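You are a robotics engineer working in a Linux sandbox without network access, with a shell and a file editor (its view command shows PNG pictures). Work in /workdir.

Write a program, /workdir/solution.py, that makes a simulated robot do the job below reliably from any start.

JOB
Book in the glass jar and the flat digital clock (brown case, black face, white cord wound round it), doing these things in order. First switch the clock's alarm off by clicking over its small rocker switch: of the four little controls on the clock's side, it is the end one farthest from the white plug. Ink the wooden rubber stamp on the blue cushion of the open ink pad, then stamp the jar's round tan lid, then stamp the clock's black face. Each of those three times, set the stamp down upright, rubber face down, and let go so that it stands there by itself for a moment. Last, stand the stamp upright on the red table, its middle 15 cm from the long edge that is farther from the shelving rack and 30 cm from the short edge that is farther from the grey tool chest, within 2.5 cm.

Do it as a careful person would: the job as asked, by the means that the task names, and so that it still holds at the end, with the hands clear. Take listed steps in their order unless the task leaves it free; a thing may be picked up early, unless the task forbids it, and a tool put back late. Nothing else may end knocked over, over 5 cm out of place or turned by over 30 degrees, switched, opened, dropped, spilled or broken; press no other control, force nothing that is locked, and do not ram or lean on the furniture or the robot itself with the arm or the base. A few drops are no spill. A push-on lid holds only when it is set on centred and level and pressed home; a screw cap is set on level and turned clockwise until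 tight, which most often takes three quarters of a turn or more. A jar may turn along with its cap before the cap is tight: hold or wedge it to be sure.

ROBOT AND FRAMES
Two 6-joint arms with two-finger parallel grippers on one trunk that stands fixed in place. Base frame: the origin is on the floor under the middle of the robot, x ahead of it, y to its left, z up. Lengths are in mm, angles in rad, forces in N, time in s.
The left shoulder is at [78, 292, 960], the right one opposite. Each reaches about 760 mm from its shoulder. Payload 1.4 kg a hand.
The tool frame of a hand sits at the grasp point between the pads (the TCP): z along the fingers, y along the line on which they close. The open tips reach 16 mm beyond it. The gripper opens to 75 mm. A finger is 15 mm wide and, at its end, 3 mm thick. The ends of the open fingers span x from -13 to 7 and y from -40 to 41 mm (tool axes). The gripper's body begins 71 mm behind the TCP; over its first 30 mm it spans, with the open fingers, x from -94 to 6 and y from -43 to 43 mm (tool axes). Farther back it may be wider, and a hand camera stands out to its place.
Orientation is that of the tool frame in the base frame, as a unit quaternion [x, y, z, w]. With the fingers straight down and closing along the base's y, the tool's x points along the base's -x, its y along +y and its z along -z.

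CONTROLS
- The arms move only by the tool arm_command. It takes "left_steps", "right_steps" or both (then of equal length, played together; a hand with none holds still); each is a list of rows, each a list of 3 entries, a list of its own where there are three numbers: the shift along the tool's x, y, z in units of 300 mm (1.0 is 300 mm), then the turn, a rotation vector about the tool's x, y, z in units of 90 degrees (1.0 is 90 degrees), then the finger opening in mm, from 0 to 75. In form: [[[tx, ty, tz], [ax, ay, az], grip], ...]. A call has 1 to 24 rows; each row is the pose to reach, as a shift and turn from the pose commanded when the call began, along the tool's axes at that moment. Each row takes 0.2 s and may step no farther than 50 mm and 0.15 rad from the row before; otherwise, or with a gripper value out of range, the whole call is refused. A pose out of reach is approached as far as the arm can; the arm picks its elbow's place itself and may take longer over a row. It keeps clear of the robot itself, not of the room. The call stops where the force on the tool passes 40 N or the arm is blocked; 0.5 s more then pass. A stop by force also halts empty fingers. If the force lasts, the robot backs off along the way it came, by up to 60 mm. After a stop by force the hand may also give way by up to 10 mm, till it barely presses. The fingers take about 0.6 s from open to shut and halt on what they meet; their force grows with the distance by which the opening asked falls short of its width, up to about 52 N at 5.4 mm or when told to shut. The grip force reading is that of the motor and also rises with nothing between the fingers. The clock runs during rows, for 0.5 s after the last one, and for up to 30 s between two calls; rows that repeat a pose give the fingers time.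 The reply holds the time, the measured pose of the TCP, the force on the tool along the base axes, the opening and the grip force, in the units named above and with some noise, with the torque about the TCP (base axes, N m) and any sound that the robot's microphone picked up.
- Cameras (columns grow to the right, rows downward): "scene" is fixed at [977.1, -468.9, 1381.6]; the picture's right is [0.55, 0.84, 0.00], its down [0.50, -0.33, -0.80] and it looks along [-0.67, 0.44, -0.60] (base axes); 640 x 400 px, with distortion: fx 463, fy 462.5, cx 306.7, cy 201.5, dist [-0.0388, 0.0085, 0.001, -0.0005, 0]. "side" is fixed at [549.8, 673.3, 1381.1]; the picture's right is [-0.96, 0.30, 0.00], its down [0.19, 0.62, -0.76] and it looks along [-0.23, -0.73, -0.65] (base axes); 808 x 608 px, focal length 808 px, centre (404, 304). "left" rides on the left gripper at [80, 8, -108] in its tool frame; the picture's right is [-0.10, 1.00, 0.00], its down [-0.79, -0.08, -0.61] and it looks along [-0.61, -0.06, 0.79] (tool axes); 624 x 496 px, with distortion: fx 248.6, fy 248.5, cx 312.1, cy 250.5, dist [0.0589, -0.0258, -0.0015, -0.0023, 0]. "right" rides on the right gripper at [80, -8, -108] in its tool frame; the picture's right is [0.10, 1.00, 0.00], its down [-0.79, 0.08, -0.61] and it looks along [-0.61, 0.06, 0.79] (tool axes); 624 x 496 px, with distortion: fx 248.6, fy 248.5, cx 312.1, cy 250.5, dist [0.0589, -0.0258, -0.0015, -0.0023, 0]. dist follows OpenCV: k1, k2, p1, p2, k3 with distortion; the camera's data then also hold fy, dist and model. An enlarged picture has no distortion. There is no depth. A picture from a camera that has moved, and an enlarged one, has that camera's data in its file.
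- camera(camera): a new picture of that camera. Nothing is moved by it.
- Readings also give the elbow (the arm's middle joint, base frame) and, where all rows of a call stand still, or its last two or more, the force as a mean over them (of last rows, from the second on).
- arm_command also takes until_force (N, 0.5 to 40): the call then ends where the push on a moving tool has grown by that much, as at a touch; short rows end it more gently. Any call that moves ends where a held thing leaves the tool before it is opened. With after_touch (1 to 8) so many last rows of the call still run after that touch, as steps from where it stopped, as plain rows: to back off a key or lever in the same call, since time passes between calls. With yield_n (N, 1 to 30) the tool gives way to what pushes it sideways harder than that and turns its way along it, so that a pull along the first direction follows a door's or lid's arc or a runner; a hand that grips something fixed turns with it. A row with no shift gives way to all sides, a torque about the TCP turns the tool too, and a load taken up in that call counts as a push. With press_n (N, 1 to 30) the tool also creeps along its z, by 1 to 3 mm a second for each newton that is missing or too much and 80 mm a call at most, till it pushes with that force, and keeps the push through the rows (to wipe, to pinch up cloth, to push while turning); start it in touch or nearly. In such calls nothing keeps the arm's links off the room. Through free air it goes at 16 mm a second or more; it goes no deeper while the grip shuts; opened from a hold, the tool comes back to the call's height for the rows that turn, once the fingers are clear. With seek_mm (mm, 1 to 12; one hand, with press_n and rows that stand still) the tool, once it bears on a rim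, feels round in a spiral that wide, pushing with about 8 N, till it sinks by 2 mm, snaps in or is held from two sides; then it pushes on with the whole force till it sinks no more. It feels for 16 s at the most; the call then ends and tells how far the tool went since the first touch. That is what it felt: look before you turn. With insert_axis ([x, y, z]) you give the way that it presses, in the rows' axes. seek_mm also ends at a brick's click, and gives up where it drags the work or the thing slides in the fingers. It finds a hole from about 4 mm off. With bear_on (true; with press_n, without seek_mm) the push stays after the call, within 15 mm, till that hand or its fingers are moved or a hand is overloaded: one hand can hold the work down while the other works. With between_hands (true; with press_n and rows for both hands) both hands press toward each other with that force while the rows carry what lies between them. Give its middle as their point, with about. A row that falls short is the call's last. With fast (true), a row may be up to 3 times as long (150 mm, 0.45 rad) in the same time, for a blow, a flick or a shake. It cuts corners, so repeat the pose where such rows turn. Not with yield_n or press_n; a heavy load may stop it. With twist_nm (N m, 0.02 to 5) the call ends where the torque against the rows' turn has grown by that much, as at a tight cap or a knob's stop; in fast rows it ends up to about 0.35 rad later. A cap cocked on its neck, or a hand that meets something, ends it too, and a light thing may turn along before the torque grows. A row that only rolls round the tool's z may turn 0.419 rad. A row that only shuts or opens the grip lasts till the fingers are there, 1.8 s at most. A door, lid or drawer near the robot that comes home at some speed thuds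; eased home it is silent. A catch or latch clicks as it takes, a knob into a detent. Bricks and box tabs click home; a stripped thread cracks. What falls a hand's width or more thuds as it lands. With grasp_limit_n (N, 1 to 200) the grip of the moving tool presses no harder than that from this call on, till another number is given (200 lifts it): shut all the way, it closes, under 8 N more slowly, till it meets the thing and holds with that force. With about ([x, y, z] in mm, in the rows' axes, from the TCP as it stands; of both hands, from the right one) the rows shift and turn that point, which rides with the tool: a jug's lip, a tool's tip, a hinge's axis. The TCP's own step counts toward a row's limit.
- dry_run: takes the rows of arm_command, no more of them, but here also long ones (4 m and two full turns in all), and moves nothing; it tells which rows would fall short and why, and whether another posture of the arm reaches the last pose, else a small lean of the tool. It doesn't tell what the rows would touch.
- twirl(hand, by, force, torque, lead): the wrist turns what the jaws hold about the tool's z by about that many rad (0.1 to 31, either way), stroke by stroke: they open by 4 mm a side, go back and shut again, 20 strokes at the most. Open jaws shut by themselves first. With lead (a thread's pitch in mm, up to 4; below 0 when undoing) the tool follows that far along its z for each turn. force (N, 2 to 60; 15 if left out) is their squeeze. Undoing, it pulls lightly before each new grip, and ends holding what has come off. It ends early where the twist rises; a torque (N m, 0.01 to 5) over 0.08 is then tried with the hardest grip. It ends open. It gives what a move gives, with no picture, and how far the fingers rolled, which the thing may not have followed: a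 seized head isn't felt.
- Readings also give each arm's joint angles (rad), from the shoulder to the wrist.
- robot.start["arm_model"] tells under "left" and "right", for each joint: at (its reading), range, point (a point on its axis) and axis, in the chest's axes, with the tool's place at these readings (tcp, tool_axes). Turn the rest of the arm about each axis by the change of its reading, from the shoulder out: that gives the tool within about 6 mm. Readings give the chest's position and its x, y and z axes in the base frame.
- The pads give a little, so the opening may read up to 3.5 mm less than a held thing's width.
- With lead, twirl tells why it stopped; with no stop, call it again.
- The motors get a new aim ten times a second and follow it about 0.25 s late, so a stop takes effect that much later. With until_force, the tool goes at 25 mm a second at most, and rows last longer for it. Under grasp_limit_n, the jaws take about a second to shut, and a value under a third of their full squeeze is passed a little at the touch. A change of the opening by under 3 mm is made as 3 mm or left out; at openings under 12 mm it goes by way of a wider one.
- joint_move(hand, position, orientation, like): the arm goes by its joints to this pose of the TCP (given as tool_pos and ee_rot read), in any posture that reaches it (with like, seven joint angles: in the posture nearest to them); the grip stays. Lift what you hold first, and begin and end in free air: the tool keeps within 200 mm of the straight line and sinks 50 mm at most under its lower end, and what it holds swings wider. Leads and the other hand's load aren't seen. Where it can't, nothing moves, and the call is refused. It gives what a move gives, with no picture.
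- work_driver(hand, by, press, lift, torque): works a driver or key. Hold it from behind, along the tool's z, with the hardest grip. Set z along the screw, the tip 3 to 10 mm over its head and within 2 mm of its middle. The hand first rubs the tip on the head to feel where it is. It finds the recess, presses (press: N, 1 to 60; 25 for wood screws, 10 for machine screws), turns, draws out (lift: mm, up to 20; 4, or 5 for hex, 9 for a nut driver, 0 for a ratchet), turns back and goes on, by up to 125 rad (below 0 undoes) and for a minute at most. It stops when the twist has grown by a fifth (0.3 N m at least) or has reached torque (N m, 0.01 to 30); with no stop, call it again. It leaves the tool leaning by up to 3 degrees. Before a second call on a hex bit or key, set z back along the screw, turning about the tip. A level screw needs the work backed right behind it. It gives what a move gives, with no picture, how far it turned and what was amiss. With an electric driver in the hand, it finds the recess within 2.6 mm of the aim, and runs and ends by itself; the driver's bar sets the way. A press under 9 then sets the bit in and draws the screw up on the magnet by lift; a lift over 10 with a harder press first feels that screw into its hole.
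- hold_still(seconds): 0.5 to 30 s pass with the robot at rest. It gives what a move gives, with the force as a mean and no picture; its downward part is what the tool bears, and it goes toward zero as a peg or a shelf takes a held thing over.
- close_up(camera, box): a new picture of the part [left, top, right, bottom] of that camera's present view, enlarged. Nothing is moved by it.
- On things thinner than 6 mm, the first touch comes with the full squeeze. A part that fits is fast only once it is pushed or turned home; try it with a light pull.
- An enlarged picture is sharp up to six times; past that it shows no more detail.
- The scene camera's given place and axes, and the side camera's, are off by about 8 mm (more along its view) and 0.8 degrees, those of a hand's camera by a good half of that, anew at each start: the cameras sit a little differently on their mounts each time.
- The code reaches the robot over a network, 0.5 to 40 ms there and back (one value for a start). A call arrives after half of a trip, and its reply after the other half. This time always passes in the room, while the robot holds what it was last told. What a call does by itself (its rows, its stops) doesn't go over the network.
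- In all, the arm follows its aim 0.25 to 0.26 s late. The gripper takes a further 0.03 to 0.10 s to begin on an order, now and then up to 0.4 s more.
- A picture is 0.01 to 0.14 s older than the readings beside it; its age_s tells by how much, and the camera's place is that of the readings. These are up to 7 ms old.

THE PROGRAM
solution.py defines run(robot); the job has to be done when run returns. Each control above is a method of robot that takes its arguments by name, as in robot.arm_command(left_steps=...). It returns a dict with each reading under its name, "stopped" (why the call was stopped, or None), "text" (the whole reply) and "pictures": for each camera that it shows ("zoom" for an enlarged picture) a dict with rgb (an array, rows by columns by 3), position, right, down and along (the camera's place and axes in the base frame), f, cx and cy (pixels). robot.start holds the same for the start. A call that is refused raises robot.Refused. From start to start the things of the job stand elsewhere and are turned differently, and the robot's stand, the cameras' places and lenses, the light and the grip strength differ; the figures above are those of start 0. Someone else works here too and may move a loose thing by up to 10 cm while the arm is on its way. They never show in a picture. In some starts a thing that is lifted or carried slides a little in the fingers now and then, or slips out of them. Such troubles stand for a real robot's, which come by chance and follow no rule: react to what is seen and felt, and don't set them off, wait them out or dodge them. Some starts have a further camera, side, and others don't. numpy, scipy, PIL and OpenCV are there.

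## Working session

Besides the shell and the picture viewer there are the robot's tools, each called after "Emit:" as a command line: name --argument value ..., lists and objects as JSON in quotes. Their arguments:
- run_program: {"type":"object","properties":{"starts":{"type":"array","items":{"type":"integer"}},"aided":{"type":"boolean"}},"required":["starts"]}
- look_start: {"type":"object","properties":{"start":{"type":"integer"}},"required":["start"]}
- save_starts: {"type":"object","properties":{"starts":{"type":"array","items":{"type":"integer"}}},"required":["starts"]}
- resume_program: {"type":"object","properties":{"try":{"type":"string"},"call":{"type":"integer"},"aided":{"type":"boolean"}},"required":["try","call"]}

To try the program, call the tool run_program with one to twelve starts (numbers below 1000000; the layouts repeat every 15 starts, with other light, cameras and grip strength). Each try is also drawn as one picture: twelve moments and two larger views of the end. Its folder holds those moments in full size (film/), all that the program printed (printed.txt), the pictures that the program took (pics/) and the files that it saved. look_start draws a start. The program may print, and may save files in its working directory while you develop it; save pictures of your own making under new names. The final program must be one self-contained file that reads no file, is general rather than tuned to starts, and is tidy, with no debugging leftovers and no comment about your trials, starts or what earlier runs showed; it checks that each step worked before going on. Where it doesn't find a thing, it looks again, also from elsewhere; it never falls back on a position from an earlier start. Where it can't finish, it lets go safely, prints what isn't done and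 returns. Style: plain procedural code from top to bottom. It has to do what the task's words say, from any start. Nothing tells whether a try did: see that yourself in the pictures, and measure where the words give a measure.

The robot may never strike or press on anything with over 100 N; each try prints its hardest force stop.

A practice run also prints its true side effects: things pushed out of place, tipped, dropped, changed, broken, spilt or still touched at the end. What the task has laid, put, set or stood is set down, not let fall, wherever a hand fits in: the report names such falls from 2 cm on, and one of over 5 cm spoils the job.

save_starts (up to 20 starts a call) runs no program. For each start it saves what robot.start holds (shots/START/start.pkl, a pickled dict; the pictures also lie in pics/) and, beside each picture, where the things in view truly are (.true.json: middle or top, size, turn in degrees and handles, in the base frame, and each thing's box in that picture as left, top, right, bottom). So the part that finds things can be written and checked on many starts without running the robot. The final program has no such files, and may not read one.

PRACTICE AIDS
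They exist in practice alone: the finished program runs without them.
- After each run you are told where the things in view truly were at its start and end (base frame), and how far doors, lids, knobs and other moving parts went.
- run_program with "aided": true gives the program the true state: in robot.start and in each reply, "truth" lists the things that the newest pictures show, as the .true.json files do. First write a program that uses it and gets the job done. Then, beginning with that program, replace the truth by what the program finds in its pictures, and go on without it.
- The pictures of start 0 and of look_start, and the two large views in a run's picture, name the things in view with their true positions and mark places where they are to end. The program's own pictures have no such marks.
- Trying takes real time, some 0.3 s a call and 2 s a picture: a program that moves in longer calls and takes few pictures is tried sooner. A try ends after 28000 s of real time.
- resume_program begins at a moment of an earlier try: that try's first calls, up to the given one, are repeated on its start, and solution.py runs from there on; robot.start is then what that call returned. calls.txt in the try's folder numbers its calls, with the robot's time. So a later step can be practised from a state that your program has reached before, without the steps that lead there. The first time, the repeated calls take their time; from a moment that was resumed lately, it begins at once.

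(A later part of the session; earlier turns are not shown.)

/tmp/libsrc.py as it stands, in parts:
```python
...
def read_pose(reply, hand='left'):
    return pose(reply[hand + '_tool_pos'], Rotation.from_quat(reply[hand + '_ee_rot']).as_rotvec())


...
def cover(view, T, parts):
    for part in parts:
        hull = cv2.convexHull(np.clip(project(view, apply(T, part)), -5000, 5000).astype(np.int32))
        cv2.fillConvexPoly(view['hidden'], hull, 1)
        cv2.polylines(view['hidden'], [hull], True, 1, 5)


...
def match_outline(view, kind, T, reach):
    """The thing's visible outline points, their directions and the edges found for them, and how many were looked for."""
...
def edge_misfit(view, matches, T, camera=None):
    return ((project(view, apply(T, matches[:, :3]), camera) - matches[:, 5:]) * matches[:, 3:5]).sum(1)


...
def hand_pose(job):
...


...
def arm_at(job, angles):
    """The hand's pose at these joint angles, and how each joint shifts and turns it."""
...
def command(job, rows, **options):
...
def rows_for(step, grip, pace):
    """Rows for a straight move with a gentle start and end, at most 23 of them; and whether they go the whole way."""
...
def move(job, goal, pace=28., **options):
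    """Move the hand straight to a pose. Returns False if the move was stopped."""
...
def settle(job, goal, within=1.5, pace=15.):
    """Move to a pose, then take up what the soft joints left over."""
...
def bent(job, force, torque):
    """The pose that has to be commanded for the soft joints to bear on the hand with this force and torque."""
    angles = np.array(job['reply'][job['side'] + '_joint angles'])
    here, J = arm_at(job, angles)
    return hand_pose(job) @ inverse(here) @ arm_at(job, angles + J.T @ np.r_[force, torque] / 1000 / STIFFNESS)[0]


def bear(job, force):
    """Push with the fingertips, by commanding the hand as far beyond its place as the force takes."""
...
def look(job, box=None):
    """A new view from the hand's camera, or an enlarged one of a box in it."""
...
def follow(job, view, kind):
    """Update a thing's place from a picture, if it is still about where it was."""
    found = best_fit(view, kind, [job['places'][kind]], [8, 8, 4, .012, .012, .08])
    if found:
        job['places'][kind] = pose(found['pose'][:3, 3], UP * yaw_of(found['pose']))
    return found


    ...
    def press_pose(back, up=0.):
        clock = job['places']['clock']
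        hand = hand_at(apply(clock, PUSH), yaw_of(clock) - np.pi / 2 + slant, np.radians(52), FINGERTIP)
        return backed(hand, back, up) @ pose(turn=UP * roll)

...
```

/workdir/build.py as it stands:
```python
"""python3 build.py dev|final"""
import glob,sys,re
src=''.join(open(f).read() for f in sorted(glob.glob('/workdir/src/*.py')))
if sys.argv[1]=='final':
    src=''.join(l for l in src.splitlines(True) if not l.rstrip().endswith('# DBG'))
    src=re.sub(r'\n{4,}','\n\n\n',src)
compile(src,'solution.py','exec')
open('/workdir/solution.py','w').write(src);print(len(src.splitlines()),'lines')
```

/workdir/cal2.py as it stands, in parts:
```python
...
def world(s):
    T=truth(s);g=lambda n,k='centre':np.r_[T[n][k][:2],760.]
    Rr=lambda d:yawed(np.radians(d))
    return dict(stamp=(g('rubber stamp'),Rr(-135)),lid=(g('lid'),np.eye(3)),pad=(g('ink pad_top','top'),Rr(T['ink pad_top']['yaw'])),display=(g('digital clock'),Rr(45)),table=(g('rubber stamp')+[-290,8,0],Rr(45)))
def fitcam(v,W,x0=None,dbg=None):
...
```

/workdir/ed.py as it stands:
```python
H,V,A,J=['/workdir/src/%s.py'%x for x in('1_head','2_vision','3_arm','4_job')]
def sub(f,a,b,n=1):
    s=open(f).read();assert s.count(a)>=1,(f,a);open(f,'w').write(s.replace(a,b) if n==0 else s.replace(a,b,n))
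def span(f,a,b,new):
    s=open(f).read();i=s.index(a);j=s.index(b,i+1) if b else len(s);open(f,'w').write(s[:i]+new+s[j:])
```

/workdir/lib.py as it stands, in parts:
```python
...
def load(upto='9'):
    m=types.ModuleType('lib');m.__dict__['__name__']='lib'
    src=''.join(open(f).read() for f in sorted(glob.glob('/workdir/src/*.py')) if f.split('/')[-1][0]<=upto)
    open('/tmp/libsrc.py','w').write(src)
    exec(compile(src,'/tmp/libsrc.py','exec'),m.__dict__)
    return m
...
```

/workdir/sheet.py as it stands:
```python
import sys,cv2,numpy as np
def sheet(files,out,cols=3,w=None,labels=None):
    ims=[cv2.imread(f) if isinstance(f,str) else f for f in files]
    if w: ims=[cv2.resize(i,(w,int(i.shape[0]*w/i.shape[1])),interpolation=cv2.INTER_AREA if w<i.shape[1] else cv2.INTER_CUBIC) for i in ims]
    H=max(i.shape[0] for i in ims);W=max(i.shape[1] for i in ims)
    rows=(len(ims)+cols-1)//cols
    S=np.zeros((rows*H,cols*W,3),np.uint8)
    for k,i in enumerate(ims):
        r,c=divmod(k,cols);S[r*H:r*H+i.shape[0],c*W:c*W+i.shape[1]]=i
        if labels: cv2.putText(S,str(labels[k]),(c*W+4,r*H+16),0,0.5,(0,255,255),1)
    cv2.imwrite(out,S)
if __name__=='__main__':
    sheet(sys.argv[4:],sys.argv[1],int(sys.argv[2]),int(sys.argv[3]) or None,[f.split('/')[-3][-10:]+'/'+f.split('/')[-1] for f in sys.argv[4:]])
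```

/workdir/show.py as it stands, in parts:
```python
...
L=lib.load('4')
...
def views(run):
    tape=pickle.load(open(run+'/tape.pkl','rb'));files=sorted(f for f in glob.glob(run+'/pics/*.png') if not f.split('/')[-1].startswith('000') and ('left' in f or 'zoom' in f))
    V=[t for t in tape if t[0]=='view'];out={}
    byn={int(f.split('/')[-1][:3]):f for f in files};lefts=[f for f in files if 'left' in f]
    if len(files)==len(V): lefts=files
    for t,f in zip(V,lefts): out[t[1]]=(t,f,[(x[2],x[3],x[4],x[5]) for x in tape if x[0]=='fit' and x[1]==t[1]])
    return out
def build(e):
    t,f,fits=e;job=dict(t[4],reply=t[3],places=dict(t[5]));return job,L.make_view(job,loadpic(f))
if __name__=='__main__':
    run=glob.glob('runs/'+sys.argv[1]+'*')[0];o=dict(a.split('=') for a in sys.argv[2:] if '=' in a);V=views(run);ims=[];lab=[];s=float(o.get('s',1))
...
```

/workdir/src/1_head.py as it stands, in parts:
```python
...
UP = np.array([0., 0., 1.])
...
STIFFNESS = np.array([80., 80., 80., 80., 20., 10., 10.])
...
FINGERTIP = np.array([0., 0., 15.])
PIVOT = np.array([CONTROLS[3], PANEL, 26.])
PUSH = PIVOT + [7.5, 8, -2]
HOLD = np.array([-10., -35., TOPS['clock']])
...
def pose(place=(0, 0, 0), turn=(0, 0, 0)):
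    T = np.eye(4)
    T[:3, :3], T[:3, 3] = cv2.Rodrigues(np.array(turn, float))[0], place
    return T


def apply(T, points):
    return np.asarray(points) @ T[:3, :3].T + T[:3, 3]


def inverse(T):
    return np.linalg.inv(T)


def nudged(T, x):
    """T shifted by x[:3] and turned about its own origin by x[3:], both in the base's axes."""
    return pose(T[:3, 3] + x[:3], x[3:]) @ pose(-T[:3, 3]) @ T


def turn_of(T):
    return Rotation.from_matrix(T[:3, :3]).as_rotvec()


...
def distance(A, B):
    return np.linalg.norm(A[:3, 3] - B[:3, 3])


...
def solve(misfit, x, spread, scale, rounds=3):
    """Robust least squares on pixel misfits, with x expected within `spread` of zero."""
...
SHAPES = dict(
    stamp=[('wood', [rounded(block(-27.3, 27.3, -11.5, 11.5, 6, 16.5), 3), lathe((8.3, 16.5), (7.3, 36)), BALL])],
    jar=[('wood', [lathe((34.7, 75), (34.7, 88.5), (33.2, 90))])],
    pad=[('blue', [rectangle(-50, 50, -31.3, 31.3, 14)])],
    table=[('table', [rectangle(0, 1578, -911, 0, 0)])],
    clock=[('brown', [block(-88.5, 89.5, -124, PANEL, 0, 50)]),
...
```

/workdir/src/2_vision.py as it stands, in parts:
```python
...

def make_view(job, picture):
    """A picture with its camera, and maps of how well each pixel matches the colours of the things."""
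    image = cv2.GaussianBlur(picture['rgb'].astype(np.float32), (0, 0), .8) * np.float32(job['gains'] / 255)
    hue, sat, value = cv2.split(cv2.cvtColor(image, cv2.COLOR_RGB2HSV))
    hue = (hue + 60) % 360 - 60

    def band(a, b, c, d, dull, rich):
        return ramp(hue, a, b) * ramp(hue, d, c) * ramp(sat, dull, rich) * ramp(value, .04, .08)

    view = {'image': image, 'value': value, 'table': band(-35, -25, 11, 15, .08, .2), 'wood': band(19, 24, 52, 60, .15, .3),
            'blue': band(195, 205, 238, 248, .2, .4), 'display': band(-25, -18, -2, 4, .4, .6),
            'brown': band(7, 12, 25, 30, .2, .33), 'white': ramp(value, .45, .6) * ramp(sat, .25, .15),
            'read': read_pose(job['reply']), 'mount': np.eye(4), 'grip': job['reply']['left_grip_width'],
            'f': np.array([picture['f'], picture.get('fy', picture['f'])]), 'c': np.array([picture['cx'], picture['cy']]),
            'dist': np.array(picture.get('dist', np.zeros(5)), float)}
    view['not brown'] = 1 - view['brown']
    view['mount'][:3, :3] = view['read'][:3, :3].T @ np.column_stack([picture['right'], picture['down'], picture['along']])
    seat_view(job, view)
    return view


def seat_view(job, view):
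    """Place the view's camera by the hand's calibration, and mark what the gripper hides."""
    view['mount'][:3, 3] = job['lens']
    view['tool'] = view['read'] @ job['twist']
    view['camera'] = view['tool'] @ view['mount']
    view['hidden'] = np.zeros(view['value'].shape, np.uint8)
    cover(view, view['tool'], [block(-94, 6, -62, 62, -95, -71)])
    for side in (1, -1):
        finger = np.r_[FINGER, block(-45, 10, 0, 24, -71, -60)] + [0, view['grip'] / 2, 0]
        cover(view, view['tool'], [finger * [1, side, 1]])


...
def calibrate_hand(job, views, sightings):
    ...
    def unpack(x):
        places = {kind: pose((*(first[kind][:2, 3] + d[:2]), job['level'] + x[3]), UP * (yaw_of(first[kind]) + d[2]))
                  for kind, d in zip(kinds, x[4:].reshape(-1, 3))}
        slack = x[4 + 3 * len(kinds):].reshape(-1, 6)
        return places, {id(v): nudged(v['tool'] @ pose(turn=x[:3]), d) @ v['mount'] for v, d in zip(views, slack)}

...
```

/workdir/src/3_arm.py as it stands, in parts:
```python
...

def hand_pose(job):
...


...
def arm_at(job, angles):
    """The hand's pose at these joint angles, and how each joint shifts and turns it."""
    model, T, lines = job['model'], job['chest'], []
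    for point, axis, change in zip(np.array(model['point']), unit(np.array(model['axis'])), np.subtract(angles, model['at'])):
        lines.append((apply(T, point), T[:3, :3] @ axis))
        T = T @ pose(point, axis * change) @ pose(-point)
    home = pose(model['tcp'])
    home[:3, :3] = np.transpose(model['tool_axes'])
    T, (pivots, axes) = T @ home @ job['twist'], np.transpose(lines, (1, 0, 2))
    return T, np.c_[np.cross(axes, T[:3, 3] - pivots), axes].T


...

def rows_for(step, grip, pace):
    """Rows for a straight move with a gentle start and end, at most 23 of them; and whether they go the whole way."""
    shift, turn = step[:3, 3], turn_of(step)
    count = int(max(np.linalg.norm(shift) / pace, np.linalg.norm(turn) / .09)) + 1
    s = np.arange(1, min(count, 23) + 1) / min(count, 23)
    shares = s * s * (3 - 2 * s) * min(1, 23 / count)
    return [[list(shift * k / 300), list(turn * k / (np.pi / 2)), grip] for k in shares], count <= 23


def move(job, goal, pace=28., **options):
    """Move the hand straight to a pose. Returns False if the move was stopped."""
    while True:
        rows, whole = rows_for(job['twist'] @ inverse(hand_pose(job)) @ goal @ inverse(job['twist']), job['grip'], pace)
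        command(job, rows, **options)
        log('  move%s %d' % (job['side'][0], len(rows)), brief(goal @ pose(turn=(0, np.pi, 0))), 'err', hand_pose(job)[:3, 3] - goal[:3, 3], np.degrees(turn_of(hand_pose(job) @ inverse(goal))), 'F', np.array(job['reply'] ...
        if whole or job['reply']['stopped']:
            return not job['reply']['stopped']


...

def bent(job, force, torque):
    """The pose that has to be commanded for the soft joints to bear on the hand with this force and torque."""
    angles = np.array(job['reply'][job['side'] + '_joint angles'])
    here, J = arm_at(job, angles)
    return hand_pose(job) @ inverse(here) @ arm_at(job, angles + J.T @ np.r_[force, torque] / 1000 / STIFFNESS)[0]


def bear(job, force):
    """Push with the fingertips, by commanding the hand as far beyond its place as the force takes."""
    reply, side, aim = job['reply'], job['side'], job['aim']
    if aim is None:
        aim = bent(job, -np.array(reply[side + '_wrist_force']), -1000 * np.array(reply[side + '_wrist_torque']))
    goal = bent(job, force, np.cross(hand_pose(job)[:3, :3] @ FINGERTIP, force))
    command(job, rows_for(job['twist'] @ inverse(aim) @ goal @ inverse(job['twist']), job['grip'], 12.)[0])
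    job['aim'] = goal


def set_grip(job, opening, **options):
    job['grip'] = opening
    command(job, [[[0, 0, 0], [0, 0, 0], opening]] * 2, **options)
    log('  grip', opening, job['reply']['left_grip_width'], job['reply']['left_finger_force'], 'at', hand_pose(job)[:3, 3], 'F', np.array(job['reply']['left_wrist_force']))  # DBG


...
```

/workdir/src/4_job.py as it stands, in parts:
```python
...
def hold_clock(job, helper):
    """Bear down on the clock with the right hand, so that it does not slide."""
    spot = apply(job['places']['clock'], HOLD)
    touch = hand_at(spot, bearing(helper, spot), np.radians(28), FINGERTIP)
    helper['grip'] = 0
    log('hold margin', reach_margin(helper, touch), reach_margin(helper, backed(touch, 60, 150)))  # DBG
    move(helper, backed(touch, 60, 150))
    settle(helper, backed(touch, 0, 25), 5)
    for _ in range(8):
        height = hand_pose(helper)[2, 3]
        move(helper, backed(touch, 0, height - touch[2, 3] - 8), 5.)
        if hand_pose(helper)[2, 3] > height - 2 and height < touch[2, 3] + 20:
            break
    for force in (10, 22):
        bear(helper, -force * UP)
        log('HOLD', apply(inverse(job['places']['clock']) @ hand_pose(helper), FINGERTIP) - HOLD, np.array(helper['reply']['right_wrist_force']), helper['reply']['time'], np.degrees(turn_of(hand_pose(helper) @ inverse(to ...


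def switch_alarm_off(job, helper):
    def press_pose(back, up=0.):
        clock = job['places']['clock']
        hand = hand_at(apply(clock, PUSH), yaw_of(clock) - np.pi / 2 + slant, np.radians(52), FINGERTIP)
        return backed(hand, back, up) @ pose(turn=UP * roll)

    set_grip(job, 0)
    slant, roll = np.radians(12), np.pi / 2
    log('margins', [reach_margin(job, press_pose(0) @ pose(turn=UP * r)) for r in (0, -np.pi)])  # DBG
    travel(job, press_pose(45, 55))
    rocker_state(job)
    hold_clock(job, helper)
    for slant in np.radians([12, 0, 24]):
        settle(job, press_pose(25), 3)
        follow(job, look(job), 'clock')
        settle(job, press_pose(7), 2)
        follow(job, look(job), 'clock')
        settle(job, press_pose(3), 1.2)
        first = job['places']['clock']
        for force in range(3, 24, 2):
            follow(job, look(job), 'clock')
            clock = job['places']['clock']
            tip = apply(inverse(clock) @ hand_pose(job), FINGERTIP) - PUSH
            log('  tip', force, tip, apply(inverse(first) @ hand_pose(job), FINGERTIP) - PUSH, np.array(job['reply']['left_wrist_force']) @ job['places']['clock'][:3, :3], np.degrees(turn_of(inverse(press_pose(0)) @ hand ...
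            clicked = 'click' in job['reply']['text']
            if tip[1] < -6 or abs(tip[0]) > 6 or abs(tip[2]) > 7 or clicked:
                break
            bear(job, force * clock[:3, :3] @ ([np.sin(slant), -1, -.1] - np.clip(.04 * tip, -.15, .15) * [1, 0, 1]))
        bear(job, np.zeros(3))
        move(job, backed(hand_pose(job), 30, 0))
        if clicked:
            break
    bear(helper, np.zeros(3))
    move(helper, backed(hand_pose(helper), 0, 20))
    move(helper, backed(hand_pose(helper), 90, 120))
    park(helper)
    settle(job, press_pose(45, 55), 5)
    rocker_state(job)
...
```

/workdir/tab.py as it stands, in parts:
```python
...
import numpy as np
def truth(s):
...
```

```bash
cd /workdir; for s in 0 1; do grep -E "tip|!!|HOLD|hold|ROCK|Error|fit clock 1" runs/012_start$s/log.txt | cut -c1-150; done
```

```text
   fit clock 1 (581.0 -170.2 779.3 yaw 44.9 lean 3.0) 311 0.57
ROCKER [('on', np.float64(0.32)), ('off', np.float64(0.26))] [-2.4  0.6  1.5] [12.0]
hold margin 0.88 0.55
HOLD [ -1.5   1.3 -18.1] [-2.4 -1.4 10.3] 27.5 [-0.1 -0.1  0.1]
HOLD [ -5.    4.2 -23. ] [-3.4 -0.9 22.6] 29.4 [ 0.  -0.1  0.1]
   fit clock 1 (581.2 -168.7 776.9 yaw 44.9 lean 3.3) 323 0.55
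   fit clock 1 (581.8 -166.9 776.1 yaw 45.2 lean 3.1) 334 0.55
   fit clock 1 (583.7 -165.1 775.3 yaw 45.3 lean 3.1) 327 0.55
  tip 3 [-2.6  2.7  1.3] [-0.2  2.5  0.5] [-0.6  3.2  1.7] [-0.3 -0.1 -0.1] [12.0]
   fit clock 1 (583.6 -165.1 776.8 yaw 45.3 lean 3.3) 323 0.55
  tip 5 [2.1 1.2 3.2] [4.4 1.2 3.9] [-1.3 -1.4 -0.8] [-0.7  0.8 -0.2] [12.0]
   fit clock 1 (584.0 -165.7 775.8 yaw 45.3 lean 3.2) 347 0.58
  tip 7 [ 2.7 -1.6  7.4] [ 4.9 -2.3  7.1] [-0.3  2.3  1.4] [-1.7  0.5 -0.4] [12.0]
   fit clock 1 (583.0 -164.4 780.0 yaw 45.5 lean 3.5) 332 0.55
   fit clock 1 (584.1 -164.6 778.7 yaw 46.0 lean 3.8) 341 0.56
   fit clock 1 (581.4 -167.2 778.1 yaw 45.3 lean 3.4) 318 0.53
  tip 3 [1.7 2.2 0.1] [-0.4  2.7 -0.5] [ 1.1 -1.1 -0.3] [ 0.2  0.6 -0.7] [12.0]
   fit clock 1 (583.0 -167.0 777.8 yaw 45.2 lean 3.4) 329 0.55
  tip 5 [ 1.6 -1.8  6. ] [ 1.  -2.2  5. ] [-0.1  3.5  1. ] [-1.1  0.8 -0.5] [12.0]
   fit clock 1 (584.0 -166.4 778.0 yaw 45.4 lean 3.5) 331 0.55
  tip 7 [ 0.7 -3.8  8.2] [ 0.7 -4.7  7.5] [0.7 5.2 0.9] [-1.7  0.4 -0.1] [12.0]
   fit clock 1 (579.6 -166.3 774.2 yaw 44.9 lean 2.6) 303 0.53
   fit clock 1 (583.1 -164.2 773.6 yaw 45.5 lean 2.7) 308 0.53
   fit clock 1 (583.4 -164.6 773.6 yaw 45.7 lean 2.8) 300 0.53
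  tip 3 [-0.8  2.5  0.2] [-1.3  2.   0.2] [1.2 4.9 1.5] [ 0.  -0.3  0.4] [12.0]
   fit clock 1 (583.3 -164.4 773.8 yaw 45.6 lean 2.7) 278 0.53
  tip 5 [17.7  5.7  3.9] [17.5  5.5  4.1] [-0.8  0.4  0.8] [-1.   3.3 -0.3] [12.0]
   fit clock 1 (581.7 -170.5 777.2 yaw 45.3 lean 3.1) 314 0.61
ROCKER [('on', np.float64(0.32)), ('off', np.float64(0.33))] [1.2 1.7 1.6] [12.0]
   fit clock 1 (580.9 -162.5 754.7 yaw 43.2 lean 1.6) 339 0.64
ROCKER [('on', np.float64(0.79)), ('off', np.float64(0.47))] [1.7 0.8 3.2] [12.0]
hold margin 0.92 0.65
HOLD [ 0.2 -1.9  5.5] [-6.1 -1.7  7.7] 26.6 [-0.4  0.1 -0.4]
HOLD [-1.3 -1.   2.6] [-6.7 -1.2 22.1] 28.5 [-0.5  0.8 -0.4]
   fit clock 1 (585.8 -158.8 753.3 yaw 44.0 lean 1.7) 303 0.54
   fit clock 1 (586.9 -158.0 754.0 yaw 44.2 lean 1.6) 311 0.54
   fit clock 1 (586.5 -157.6 754.1 yaw 44.3 lean 1.7) 304 0.53
  tip 3 [ 0.1  3.1 -0.5] [-0.2  3.7 -0.4] [0.4 4.  1.1] [-0.  -0.   0.2] [12.0]
   fit clock 1 (586.0 -158.0 754.3 yaw 44.2 lean 1.6) 307 0.55
  tip 5 [7.4 4.2 0.6] [6.8 4.9 0.9] [0.2 3.9 1.2] [-0.3  1.5 -0.1] [12.0]
   fit clock 1 (586.7 -158.5 753.4 yaw 44.3 lean 1.6) 321 0.56
   fit clock 1 (587.5 -158.6 752.9 yaw 44.5 lean 1.8) 312 0.53
   fit clock 1 (586.6 -159.1 753.1 yaw 44.2 lean 1.7) 330 0.56
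  tip 3 [ 1.   3.3 -2.2] [ 0.8  3.8 -2.1] [0.4 2.8 0.7] [ 0.1  0.4 -0.2] [12.0]
   fit clock 1 (586.9 -158.7 753.7 yaw 44.2 lean 1.7) 325 0.55
  tip 5 [ 0.7  2.1 -0.8] [ 1.1  2.6 -0.1] [-0.8 -0.2 -1.2] [-0.3  0.5 -0.5] [12.0]
   fit clock 1 (587.5 -158.1 754.2 yaw 44.2 lean 1.7) 319 0.55
  tip 7 [ 0.6 -1.1  2.2] [ 1.7 -0.5  3.5] [-0.9 -2.1 -3. ] [-1.2  0.4 -0.7] [11.7]
   fit clock 1 (587.4 -159.4 753.6 yaw 44.3 lean 1.6) 316 0.54
  tip 9 [ 0.3 -0.5  2.2] [ 0.2 -0.9  2.8] [0.  5.  1.8] [-1.1  0.1 -0.6] [11.6]
   fit clock 1 (586.6 -160.0 754.1 yaw 43.9 lean 1.7) 337 0.58
  tip 11 [-0.7 -1.2  1.2] [-0.9 -1.2  2.4] [-0.5  8.   0.7] [-0.8  0.1 -0.9] [11.3]
   fit clock 1 (588.0 -159.4 754.9 yaw 44.3 lean 1.6) 307 0.52
  tip 13 [-0.5 -0.6  0.6] [-0.2 -1.4  2.5] [ 0.   8.3 -1. ] [-0.6 -0.2 -0.7] [11.1]
   fit clock 1 (587.7 -159.4 755.2 yaw 44.2 lean 1.6) 321 0.55
  tip 15 [-0.9 -1.2  0.5] [-0.5 -1.7  2.7] [-0.8  9.5 -1.1] [-0.5 -0.2 -0.9] [10.9]
   !! ['heard: click'] None
   fit clock 1 (586.6 -161.4 755.1 yaw 44.0 lean 1.7) 335 0.58
  tip 17 [ 1.  -4.5  3.5] [-0.3 -5.6  5.7] [-0.7  5.4  1.4] [-0.6 -0.2 -0.8] [-12.0]
   fit clock 1 (582.0 -161.5 754.3 yaw 43.5 lean 1.6) 363 0.68
ROCKER [('on', np.float64(0.51)), ('off', np.float64(0.78))] [1.5 0.8 4.1] [-12.0]
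```

```bash
cd /workdir; sed -n 1,25p cal2.py; cat > jo.py <<'EOF'
import sys,glob,numpy as np,cv2,pickle
from show import *
from tab import truth
def world(s):
    t=truth(s);P=L.pose;U=L.UP
    def at(n,yaw=None,key='centre'): c=t[n][key];return P((c[0],c[1],760),U*np.radians(t[n]['yaw']+180))
    st=at('rubber stamp')
    return dict(clock=at('digital clock'),jar=at('lid'),pad=at('ink pad_top',key='top'),stamp=st,table=at('red table',key='top')@P((-789,455.5,0)))
def truecam(v,W,guess):
    cam=guess
    for reach in (14,9,5,3,3):
        v['camera']=cam
        M={k:L.match_outline(v,k,T,reach) for k,T in W.items() if L.apply(L.inverse(cam),T[:3,3])[2]>30}
        M={k:m for k,(m,s) in M.items() if len(m)>15}
        if not M: return None,0
        f=lambda x:np.concatenate([L.edge_misfit(v,m,W[k],L.nudged(cam,x)) for k,m in M.items()])
        x=L.solve(f,np.zeros(6),np.array([10,10,10,.05,.05,.05]),max(1.2,reach/2));r=f(x);cam=L.nudged(cam,x)
    return cam,(abs(r)<1.5).sum(),(abs(r)<1.5).mean(),''.join(k[0] for k in M)
if __name__=='__main__':
  out=[]
  for run in sys.argv[1:]:
    s=int(run.split('start')[1]);W=world(s);V=views('runs/'+run);last=None
    for n,e in V.items():
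        if 'zoom' in e[1]: continue
        if last is not None and np.abs(np.subtract(e[0][3]['left_joint angles'],last)).max()<.06: continue
        last=e[0][3]['left_joint angles'];job,v=build(e);w=dict(W)
        if run.startswith('007'): w.pop('stamp')
        if job['held'] is not None: L.cover(v,v['tool']@job['held'],L.SHAPES['stamp'][0][1])
        fits=[(c,k,T) for k,T,c,sh in e[2] if k in w and sh>.5 and abs(L.distance(T,w[k]))<40]
        guesses=[v['camera']]+[L.pose(w[k][:3,3]-T[:3,3])@v['camera'] for c,k,T in fits[:2]]
        cam0=v['camera'];res=max([truecam(v,w,g) for g in guesses],key=lambda r:r[1])
        if res[0] is None: continue
        cal=V[max(V)][0][4];mount=v['mount'].copy();mount[:3,3]=cal['lens']
        tool=res[0]@L.inverse(mount);E=L.inverse(v['read'])@tool
        out.append((s,run,n,np.array(last),v['read'],tool,res[1],res[2],np.array(e[0][3]['left_wrist_force'])))
        print(run,n,res[1],round(res[2],2),res[3],np.round(last,2)[[0,1,3,4,5,6]],np.round(tool[:3,3]-v['read'][:3,3],1),np.round(np.degrees(L.turn_of(E)),1))
  pickle.dump(out,open('jo.pkl','wb'))
EOF
python3 jo.py 007_start0 011_start0 012_start0 011_start1 012_start1 008_start3
```

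```text
import pickle,sys
from vis import *
from tab import truth
def world(s):
    T=truth(s);g=lambda n,k='centre':np.r_[T[n][k][:2],760.]
    Rr=lambda d:yawed(np.radians(d))
    return dict(stamp=(g('rubber stamp'),Rr(-135)),lid=(g('lid'),np.eye(3)),pad=(g('ink pad_top','top'),Rr(T['ink pad_top']['yaw'])),display=(g('digital clock'),Rr(45)),table=(g('rubber stamp')+[-290,8,0],Rr(45)))
def fitcam(v,W,x0=None,dbg=None):
    R0,C0=v['R'].copy(),v['C'].copy();x=np.zeros(6) if x0 is None else x0.copy()
    for reach in (30,20,12,6,4,3):
        v['R'],v['C']=rot(x[:3])@R0,C0+x[3:]
        Xs=[];Ns=[];Hs=[];names=[]
        for n,(p,R) in W.items():
            if n=='table': X,N=table_outline(v,p,R);cl='table'
            else:
                if (p-v['C'])@v['R'][:,2]<50: continue
                cl,parts=SHAPES[n];X,N=outline(v,parts,p,R)
            if len(X)==0: continue
            X=X@R.T+p;hit,ok,seen=find_edges(v,v[cl],project(v,X),N,reach)
            Xs.append(X[ok]);Ns.append(N[ok]);Hs.append(hit[ok]);names+=[n]*ok.sum()
        X,N,Hh=map(np.vstack,(Xs,Ns,Hs))
        f=lambda x:((project(v,X,rot(x[:3])@R0,C0+x[3:])-Hh)*N).sum(1)
        x,cov=solve(f,x,np.array([.07]*3+[12]*3),max(1.2,reach/2))
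    v['R'],v['C']=rot(x[:3])@R0,C0+x[3:]
    r=f(x);names=np.array(names)
007_start0 1 209 0.89 cj [0.53 0.58 0.96 1.33 1.57 0.  ] [-0.2  4.9 -2.7] [-3.2  1.6 -0.6]
007_start0 2 202 0.86 cjp [ 0.46 -0.28  2.26  0.47  1.57 -0.  ] [ 1.9  4.4 -5.9] [-2.4  1.8 -0.3]
007_start0 3 152 0.86 c [ 0.74  0.49  2.04 -0.26  1.5  -0.04] [  3.3   6.2 -11.4] [-2.8 -0.4 -0.4]
007_start0 4 192 0.89 c [ 0.76  0.71  1.87 -0.3   1.52 -0.03] [ 5.   4.9 -7.9] [-2.9  2.7 -0.4]
007_start0 5 206 0.84 c [ 0.76  0.75  1.76 -0.23  1.52 -0.03] [ 4.8  3.8 -7.1] [-3.1  1.7 -1.1]
007_start0 7 233 0.89 c [ 0.75  0.72  1.84 -0.36  1.51 -0.04] [ 3.1  1.5 -7.9] [-2.9  3.9 -0.3]
007_start0 8 281 0.78 cjp [0.45 0.27 2.1  0.11 1.79 0.31] [ 1.7  2.9 -3.8] [-2.6  1.4  0.1]
007_start0 9 199 0.81 cj [0.41 0.44 2.02 0.   1.78 0.29] [ 1.9 -1.1 -4.4] [-3.2  1.1 -0.2]
007_start0 10 167 0.77 cj [ 0.4   0.5   1.99 -0.03  1.77  0.28] [ 1.3  2.5 -4.8] [-2.2  0.7  0.2]
007_start0 12 163 0.9 c [0.4  0.47 1.96 0.04 1.77 0.28] [ -0.7  -0.2 -11.3] [-2.2 -0.5 -1.4]
007_start0 13 222 0.87 cpt [ 0.06 -0.31  2.55  0.27  1.24 -0.38] [  3.3  -7.3 -18.5] [-5.  -0.5 -1.1]
007_start0 14 223 0.81 cpt [ 0.12 -0.06  2.51  0.05  1.28 -0.32] [  4.1  -2.9 -12.2] [-5.1 -0.  -1.5]
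007_start0 15 226 0.94 cp [ 0.12  0.    2.56 -0.06  1.28 -0.32] [ 5.5  0.4 -6.5] [-1.4  2.7 -1.3]
007_start0 16 164 0.92 cjp [ 0.06 -0.29  2.56  0.25  1.25 -0.37] [ 4.2 -0.3 -7.8] [-1.3  2.3 -1. ]
007_start0 17 190 0.8 cjpt [ 0.   -0.28  2.55  0.28  1.16 -0.48] [  2.8  -8.6 -17.2] [-5.  -0.2 -1.2]
007_start0 18 175 0.9 cjp [ 0.05 -0.07  2.54  0.06  1.19 -0.44] [ 4.8  1.  -7.1] [-1.3  2.6 -1.5]
007_start0 19 172 0.88 cjp [ 0.09  0.01  2.56 -0.06  1.22 -0.4 ] [ 5.1 -0.1 -7.5] [-1.7  2.4 -1.5]
007_start0 21 193 0.93 cp [ 0.09 -0.06  2.52  0.08  1.22 -0.41] [ 5.1 -0.7 -7.1] [-0.9  3.  -1.3]
007_start0 22 98 0.91 cj [0.3  0.51 1.32 0.63 1.77 0.29] [-1.1  3.2 -4.9] [-2.8  0.6 -0.3]
007_start0 23 83 0.98 j [0.27 0.74 1.14 0.59 1.74 0.25] [-0.2 -1.4 -5.6] [-3.3  0.8  0.3]
007_start0 24 77 0.95 j [0.26 0.74 1.2  0.52 1.74 0.26] [-0.2  0.2 -4.7] [-2.8  0.7 -0. ]
007_start0 25 95 0.79 cj [0.29 0.58 1.29 0.63 1.75 0.27] [ 1.   3.3 -6.4] [-2.6  1.2 -0.5]
007_start0 26 300 0.79 cj [ 0.18  0.48  1.44  0.49  1.37 -0.19] [ 0.6 -0.9 -8.3] [-1.9  2.5 -0.8]
007_start0 27 267 0.86 cj [ 0.18  0.63  1.33  0.44  1.36 -0.2 ] [ 0.7 -0.9 -7.3] [-1.9  2.3 -0.9]
007_start0 28 260 0.88 cj [ 0.18  0.7   1.27  0.43  1.36 -0.19] [ 2.   1.4 -7.2] [-2.   2.7 -1.3]
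007_start0 30 272 0.87 cj [ 0.19  0.7   1.21  0.5   1.37 -0.18] [ 0.8  1.9 -7.6] [-2.1  2.5 -1.2]
007_start0 31 244 0.75 c [0.75 0.78 1.05 0.55 1.62 0.08] [ 1.1  5.6 -5.5] [-3.4  2.  -0.3]
007_start0 32 355 0.83 c [0.75 1.15 0.55 0.69 1.62 0.09] [-0.2  5.9 -6.9] [-3.5  2.3 -0.4]
007_start0 33 285 0.86 c [0.75 1.14 0.63 0.61 1.62 0.08] [ 4.3 -0.8 -7.3] [-3.4  2.3 -0.2]
007_start0 34 251 0.65 c [0.75 0.87 0.99 0.55 1.62 0.08] [ 1.1 -0.3 -5.3] [-5.   3.4  1.8]
007_start0 35 260 0.9 c [ 0.74  0.81  1.06  0.5   1.52 -0.02] [ 5.6 -2.1 -6.6] [-2.9  3.3 -0.3]
007_start0 36 278 0.86 c [ 0.72  1.    0.86  0.53  1.5  -0.04] [ 5.  -1.8 -6.4] [-2.9  2.9 -0.6]
007_start0 37 250 0.74 c [ 0.72  1.11  0.7   0.57  1.51 -0.03] [ 2.2 -3.  -9.6] [-4.4  3.1  0.3]
007_start0 39 283 0.88 c [ 0.73  1.1   0.58  0.68  1.51 -0.03] [ 0.9  3.1 -7. ] [-3.2  2.9 -0.3]
007_start0 40 104 0.81 cj [ 0.09  0.16  2.23 -0.05  1.55  0.01] [-16.5  -1.9  -0.8] [-4.9  2.2 -2.5]
007_start0 41 34 0.87 cj [ 0.09  0.43  2.09 -0.17  1.54 -0.01] [  6.1   5.7 -17.7] [ 0.4 -6.   1.1]
007_start0 43 162 0.82 cjp [ 0.09  0.23  2.23 -0.07  1.53 -0.01] [ 0.8  2.3 -4.4] [-2.3  2.5 -0.7]
007_start0 44 134 0.84 cp [ 0.42 -0.01  1.69  1.35  1.52 -0.04] [1.3 4.8 2.6] [-2.9  2.2 -1. ]
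011_start0 1 242 0.86 cjs [0.54 0.58 0.96 1.34 1.57 0.01] [ 1.3  6.1 -2.7] [-2.9  1.7 -0.4]
011_start0 2 245 0.84 cjps [ 0.46 -0.28  2.26  0.47  1.56 -0.  ] [ 1.9  4.2 -5.4] [-2.4  1.9 -0.4]
011_start0 3 188 0.78 c [ 0.83  0.55  1.86 -0.09  1.73  0.16] [ 4.7  7.9 -3.6] [-2.3  2.8  0.9]
011_start0 5 164 0.87 c [ 0.82  0.74  1.8  -0.21  1.71  0.16] [ 2.6  3.1 -7.2] [-3.2  0.8  0.1]
011_start0 6 187 0.88 c [ 0.81  0.78  1.7  -0.16  1.72  0.17] [ 3.1  4.4 -7. ] [-3.1  1.4  0.2]
011_start0 12 202 0.79 c [ 0.84  0.55  1.84 -0.08  1.75  0.19] [ 3.2  4.5 -4.6] [-3.4  2.4  0.7]
012_start0 1 241 0.85 cjs [0.54 0.58 0.96 1.34 1.57 0.01] [ 1.3  6.  -2.6] [-2.9  1.7 -0.4]
012_start0 2 243 0.84 cjps [ 0.46 -0.28  2.26  0.47  1.56 -0.  ] [ 1.8  4.  -5.2] [-2.5  2.  -0.3]
012_start0 3 342 0.8 c [ 0.94  0.58  1.97 -0.24  1.83 -1.34] [ 6.6  5.4 -9.6] [ 0.3  2.7 -0.1]
012_start0 5 331 0.73 c [ 0.95  0.74  1.89 -0.32  1.82 -1.35] [ 6.1  5.4 -8.5] [ 0.1  2.6 -0.1]
012_start0 6 337 0.72 c [ 0.93  0.78  1.81 -0.28  1.81 -1.36] [ 5.5  4.6 -8.7] [ 0.1  2.4 -0.1]
012_start0 10 312 0.66 c [ 0.86  0.7   2.   -0.42  1.6  -1.54] [  4.9   3.3 -10.1] [ 0.9  1.3 -0.3]
012_start0 11 346 0.73 c [ 0.86  0.74  1.9  -0.35  1.61 -1.54] [ 4.9  4.1 -9.1] [ 1.   0.9 -0.3]
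012_start0 15 302 0.75 c [ 1.    0.8   1.74 -0.15  2.02 -1.14] [ 7.2  4.7 -7.2] [-0.7  2.6  0.2]
012_start0 17 305 0.73 c [ 0.97  0.86  1.66 -0.14  1.99 -1.17] [ 4.1  3.5 -7. ] [-0.5  2.3  0.5]
012_start0 19 343 0.81 c [ 1.03  0.63  1.81 -0.05  2.06 -1.12] [ 5.8  5.3 -7.3] [-0.4  3.1  0.7]
011_start1 1 354 0.87 cjps [0.54 0.58 0.96 1.33 1.58 0.01] [ 0.8 -2.9  0.5] [-1.  -2.   1.7]
011_start1 2 300 0.88 cjps [ 0.46 -0.27  2.26  0.46  1.56 -0.01] [ 0.4 -1.4  4.3] [-0.3 -1.9  2.1]
011_start1 3 373 0.86 cp [0.82 0.55 1.82 0.03 1.73 0.21] [ 0.1 -2.2  3.4] [-0.9 -1.4  1.8]
011_start1 5 277 0.88 cp [ 0.81  0.76  1.74 -0.11  1.73  0.22] [-2.6 -1.8  1.8] [-0.8 -2.5  2.4]
011_start1 6 336 0.88 cp [ 0.8   0.82  1.62 -0.04  1.73  0.21] [-1.6 -2.2  2.5] [-0.6 -2.1  2.1]
011_start1 10 400 0.88 cp [0.82 0.58 1.79 0.03 1.74 0.24] [-0.5 -2.2  1.7] [-0.9 -1.2  1.8]
012_start1 1 351 0.86 cjps [0.54 0.58 0.97 1.33 1.58 0.01] [ 0.4 -2.2  0.5] [-0.9 -2.   1.6]
012_start1 2 299 0.89 cjps [ 0.46 -0.27  2.26  0.47  1.56 -0.  ] [ 1.4 -0.9  4.3] [-0.3 -1.8  2. ]
012_start1 3 485 0.84 cp [ 0.96  0.58  2.02 -0.3   1.9  -1.28] [ 0.7 -5.7 -2.3] [-2.4 -0.2  1.3]
012_start1 5 420 0.7 cp [ 0.94  0.8   1.94 -0.45  1.87 -1.32] [-3.2 -6.   1.8] [-2.1 -0.4  1.7]
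012_start1 6 407 0.69 cp [ 0.92  0.86  1.83 -0.4   1.87 -1.32] [-4.1 -5.5  1.9] [-2.1 -0.1  1.7]
012_start1 9 434 0.72 cp [ 0.87  0.77  2.02 -0.54  1.67 -1.48] [-4.3 -6.1  1.8] [-2.   0.1  1.9]
012_start1 10 449 0.81 cp [ 0.86  0.82  1.92 -0.5   1.66 -1.5 ] [-3.  -6.8  1.5] [-2.2 -0.3  1.9]
012_start1 19 453 0.74 cp [ 0.86  0.56  2.1  -0.43  1.67 -1.48] [-2.3 -3.4  2.9] [-1.6 -0.   1.7]
008_start3 1 351 0.91 cjps [0.53 0.58 0.98 1.33 1.57 0.01] [-4.1 -9.7  0.8] [ 0.1 -3.3 -2.2]
008_start3 2 286 0.86 cjps [ 0.46 -0.28  2.26  0.45  1.56 -0.01] [-3.4 -8.5 11.4] [ 0.8 -2.9 -1.6]
008_start3 3 220 0.78 c [ 0.74  0.65  1.62  0.09  1.53 -0.06] [-6.7 -6.6  7. ] [-0.6 -2.7 -1.5]
008_start3 6 213 0.92 c [ 0.74  0.9   1.48  0.    1.53 -0.06] [-6.5 -6.1  5.7] [-0.1 -2.9 -1.3]
008_start3 7 254 0.92 c [ 0.74  0.97  1.32  0.06  1.52 -0.06] [-6.8 -6.5  5.7] [-0.1 -3.  -1.3]
008_start3 9 257 0.9 c [ 0.74  1.01  1.26  0.11  1.53 -0.05] [-7.4 -6.9  6.7] [ 0.  -2.3 -1. ]
008_start3 14 250 0.8 c [ 0.73  0.71  1.54  0.09  1.53 -0.06] [-8.2 -8.9  5.9] [-0.2 -3.  -1.2]
```

```bash
cd /workdir; cat > jo2.py <<'EOF'
import lib,pickle,numpy as np
from scipy.optimize import least_squares
L=lib.load('4');D=pickle.load(open('jo.pkl','rb'));np.set_printoptions(precision=1,suppress=True,linewidth=200)
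for s in (0,1,3):
    st=pickle.load(open(f'shots/{s}/start.pkl','rb'));job=dict(model=st['arm_model']['left'],chest=L.pose(st['chest position']),twist=np.eye(4))
    d=[e for e in D if e[0]==s and e[6]>160 and (e[7]>.82 or e[1]>'011')]
    def A(x,e): return e[4]@L.pose(turn=x[:3])
    def B(x,e):
        R=L.pose(turn=L.UP*e[3][6]);return e[4]@R@L.pose(turn=x[:3])@L.inverse(R)
    def B2(x,e):
        R=L.pose(turn=L.UP*e[3][6])@L.pose((0,0,-x[3]*3000));return e[4]@R@L.pose(turn=x[:3])@L.inverse(R)
    def C(x,e): return e[4]@L.inverse(L.arm_at(job,e[3])[0])@L.arm_at(job,e[3]+x[:7])[0]
    def C2(x,e): return C(x,e)@L.pose(x[7:10]*100,x[10:13]/4)
    for name,f,n in (('tool',A,3),('preroll',B,3),('preroll+lever',B2,4),('joints',C,7),('joints+mount',C2,13)):
        def res(x): return np.array([np.r_[(e[5][:3,3]-f(x,e)[:3,3]),np.degrees(L.turn_of(e[5]@L.inverse(f(x,e))))] for e in d])
        def cost(x):
            r=res(x)
            if n==3: r[:,:3]-=r[:,:3].mean(0)
            return np.r_[(r/[1.5,1.5,1.5,.4,.4,.4]).ravel(),x/.04]
        x=least_squares(cost,np.zeros(n),loss='soft_l1').x;r=res(x)
        print(s,len(d),name,np.degrees(x),'mean',r.mean(0)[:3],'sd',r.std(0))
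EOF
python3 jo2.py; python3 -c "
import pickle;print(pickle.load(open('/workdir/shots/0/start.pkl','rb'))['arm_model']['left'])"
```

```text
0 37 tool [-2.2  2.2 -0.6] mean [ 3.4  2.7 -7.1] sd [2.1 3.  2.7 0.9 1.3 0.6]
0 37 preroll [-2.6  1.8 -0.6] mean [ 3.4  2.7 -7.1] sd [2.1 3.  2.7 0.8 0.9 0.7]
0 37 preroll+lever [-2.5  1.8 -0.6  1.9] mean [ 3.2 -2.1 -5.2] sd [2.  2.8 2.5 0.8 0.9 0.7]
0 37 joints [ 0.2  1.6 -0.  -1.9  2.1  2.6  0.8] mean [ 1.1 -1.7 -1.4] sd [1.9 3.5 3.9 0.8 0.8 0.6]
0 37 joints+mount [-0.2  0.3 -0.  -0.8  2.2  1.5  0.4 -0.7 -0.8  3.9 -4.2  1.7 -0. ] mean [ 0.7 -0.4 -0.1] sd [2.3 2.7 2.5 0.6 0.8 0.5]
1 14 tool [-1.1 -1.3  1.8] mean [-1.3 -3.5  1.9] sd [1.9 2.  1.6 0.3 0.5 0.7]
1 14 preroll [-0.6 -1.9  1.8] mean [-1.3 -3.5  1.9] sd [1.9 2.  1.6 0.4 0.3 0.3]
1 14 preroll+lever [-0.4 -1.9  1.8  1.1] mean [-2.6 -2.8  0.5] sd [1.7 1.9 1.6 0.4 0.3 0.3]
1 14 joints [ 0.8 -0.3 -0.   0.8 -1.9  1.  -1.4] mean [-0.7  0.5 -1.1] sd [1.6 1.8 3.1 0.4 0.3 0.4]
1 14 joints+mount [ 0.7  0.2  0.   0.1 -1.2  0.7 -1.4 -0.2  0.1 -1.1 -3.1 -2.2  0.3] mean [-0.5  0.1 -0.7] sd [1.5 1.5 1.9 0.3 0.3 0.3]
3 5 tool [ 0.1 -2.9 -1.4] mean [-5.6 -7.5  6.1] sd [1.6 1.3 3.4 0.4 0.2 0.4]
3 5 preroll [ 0.2 -2.9 -1.4] mean [-5.6 -7.5  6.1] sd [1.6 1.3 3.4 0.4 0.2 0.4]
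3 5 preroll+lever [ 0.8 -2.7 -1.5  3.4] mean [-9.3 -1.8  0.8] sd [0.8 1.3 2.6 0.3 0.2 0.3]
3 5 joints [ 0.9 -1.9 -0.   3.5 -4.2  0.3  2.2] mean [-1.4 -0.2  2.8] sd [1.9 1.8 6.3 0.4 0.2 0.3]
3 5 joints+mount [ 0.2  0.3  0.  -0.8 -2.  -0.2  1.7  4.2 -3.3 -4.1 -0.6 -1.8 -0.1] mean [-0.3  0.1 -0.4] sd [0.5 0.4 3.  0.4 0.2 0.3]
{'at': [0.4098, 0.05184, 0.0, 1.63782, 1.44915, 1.57045, 0.4098], 'range': [[-2.58309, 3.01942], [-1.53589, 2.05949], [0.0, 0.0], [0.03491, 3.05433], [-1.53589, 1.53589], [0.03491, 3.10669], [-2.05949, 2.05949]], 'point': [[60.0, 300.0, -40.9], [78.3, 292.0, 0.0], [78.3, 292.0, 0.0], [90.9, 286.6, 263.6], [320.5, 186.8, 294.2], [357.0, 171.0, 220.3], [320.8, 186.7, 184.9]], 'axis': [[0.0, 0.0, -1.0], [0.3984, 0.9172, 0.0], [0.0, 0.0, 0.0], [0.3984, 0.9172, 0.0], [0.3984, 0.9172, 0.0], [0.9172, -0.3984, 0.0027], [-0.0023, 0.0015, 1.0]], 'slides': [False, False, False, False, False, False, False], 'tcp': [277.1, 186.5, 53.8], 'tool_axes': [[-1.0, -0.0002, -0.0023], [-0.0002, 1.0, -0.0015], [0.0023, -0.0015, -1.0]]}
```

```bash
cd /workdir
python3 - <<'EOF'
from ed import *
sub(H,"def make_view(job, picture):",'''def rolled(twist, angles):
    """The hand's twist against its readings, in the tool's axes: it arises before the last joint."""
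    return pose(turn=UP * angles[-1]) @ twist @ pose(turn=-UP * angles[-1])


def make_view(job, picture):''') if 'def make_view' in open(H).read() else None
for f in (H,V):
    s=open(f).read()
    if 'def make_view' in s:
        if 'def rolled' not in s: sub(f,"def make_view(job, picture):",'''def rolled(twist, angles):
    """The hand's twist against its readings, in the tool's axes: it arises before the last joint."""
    return pose(turn=UP * angles[-1]) @ twist @ pose(turn=-UP * angles[-1])


def make_view(job, picture):''')
        sub(f,"'read': read_pose(job['reply']), 'mount': np.eye(4), 'grip': job['reply']['left_grip_width'],","'read': read_pose(job['reply']), 'angles': job['reply']['left_joint angles'],\n            'mount': np.eye(4), 'grip': job['reply']['left_grip_width'],")
        sub(f,"view['read'] @ job['twist']","view['read'] @ rolled(job['twist'], view['angles'])")
sub(V,"nudged(v['tool'] @ pose(turn=x[:3]), d) @ v['mount'] for v, d in zip(views, slack)}","nudged(v['tool'] @ rolled(pose(turn=x[:3]), v['angles']), d) @ v['mount']\n                        for v, d in zip(views, slack)}")
sub(A,"def hand_pose(job):\n    return read_pose(job['reply'], job['side']) @ job['twist']","def joints(job):\n    return np.array(job['reply'][job['side'] + '_joint angles'])\n\n\ndef hand_pose(job):\n    return read_pose(job['reply'], job['side']) @ rolled(job['twist'], joints(job))")
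sub(A,"T @ home @ job['twist'], np","T @ home @ rolled(job['twist'], angles), np")
span(A,'def rows_for','def move','''def rows_for(job, start, goal, pace):
    """Rows for a straight move with a gentle start and end, at most 23 of them; and whether they go the whole way."""
    twist = rolled(job['twist'], joints(job))
    step = twist @ inverse(start) @ goal @ inverse(twist)
    shift, turn = step[:3, 3], turn_of(step)
    count = int(max(np.linalg.norm(shift) / pace, np.linalg.norm(turn) / .09)) + 1
    s = np.arange(1, min(count, 23) + 1) / min(count, 23)
    shares = s * s * (3 - 2 * s) * min(1, 23 / count)
    return [[list(shift * k / 300), list(turn * k / (np.pi / 2)), job['grip']] for k in shares], count <= 23


''')
sub(A,"rows_for(job['twist'] @ inverse(hand_pose(job)) @ goal @ inverse(job['twist']), job['grip'], pace)","rows_for(job, hand_pose(job), goal, pace)")
span(A,'def bent(','def set_grip','''def bear(job, force):
    """Push with the fingertips, by commanding the hand as far beyond its place as the soft joints need for the force."""
    hand, (here, J) = hand_pose(job), arm_at(job, joints(job))
    torques = J.T @ np.r_[force, np.cross(hand[:3, :3] @ FINGERTIP, force)] / 1000
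    goal = hand @ inverse(here) @ arm_at(job, joints(job) + torques / STIFFNESS)[0]
    command(job, rows_for(job, hand if job['aim'] is None else job['aim'], goal, 12.)[0])
    job['aim'] = goal


''')
sub(H,"PIVOT + [7.5, 8, -2]","PIVOT + [7.5, 7.5, -3.5]")
sub(J,"for force in (10, 22):","for force in (10, 24):")
sub(J,"slant, roll = np.radians(12), np.pi / 2","slant, roll = np.radians(5), np.pi / 2")
sub(J,"np.radians([12, 0, 24])","np.radians([5, 0, 10])")
sub(J,"""        settle(job, press_pose(3), 1.2)
""","""        settle(job, press_pose(3), 1.5)
        follow(job, look(job), 'clock')
        for _ in range(3):
            move(job, press_pose(0))
            if distance(hand_pose(job), press_pose(0)) < 1:
                break
""")
sub(J,"range(3, 24, 2)","range(2, 30, 2)")
sub(J,"""        bear(job, np.zeros(3))
""","""        if job['aim'] is not None:
            bear(job, np.zeros(3))
""")
EOF
python3 build.py dev
```

```text
882 lines
```

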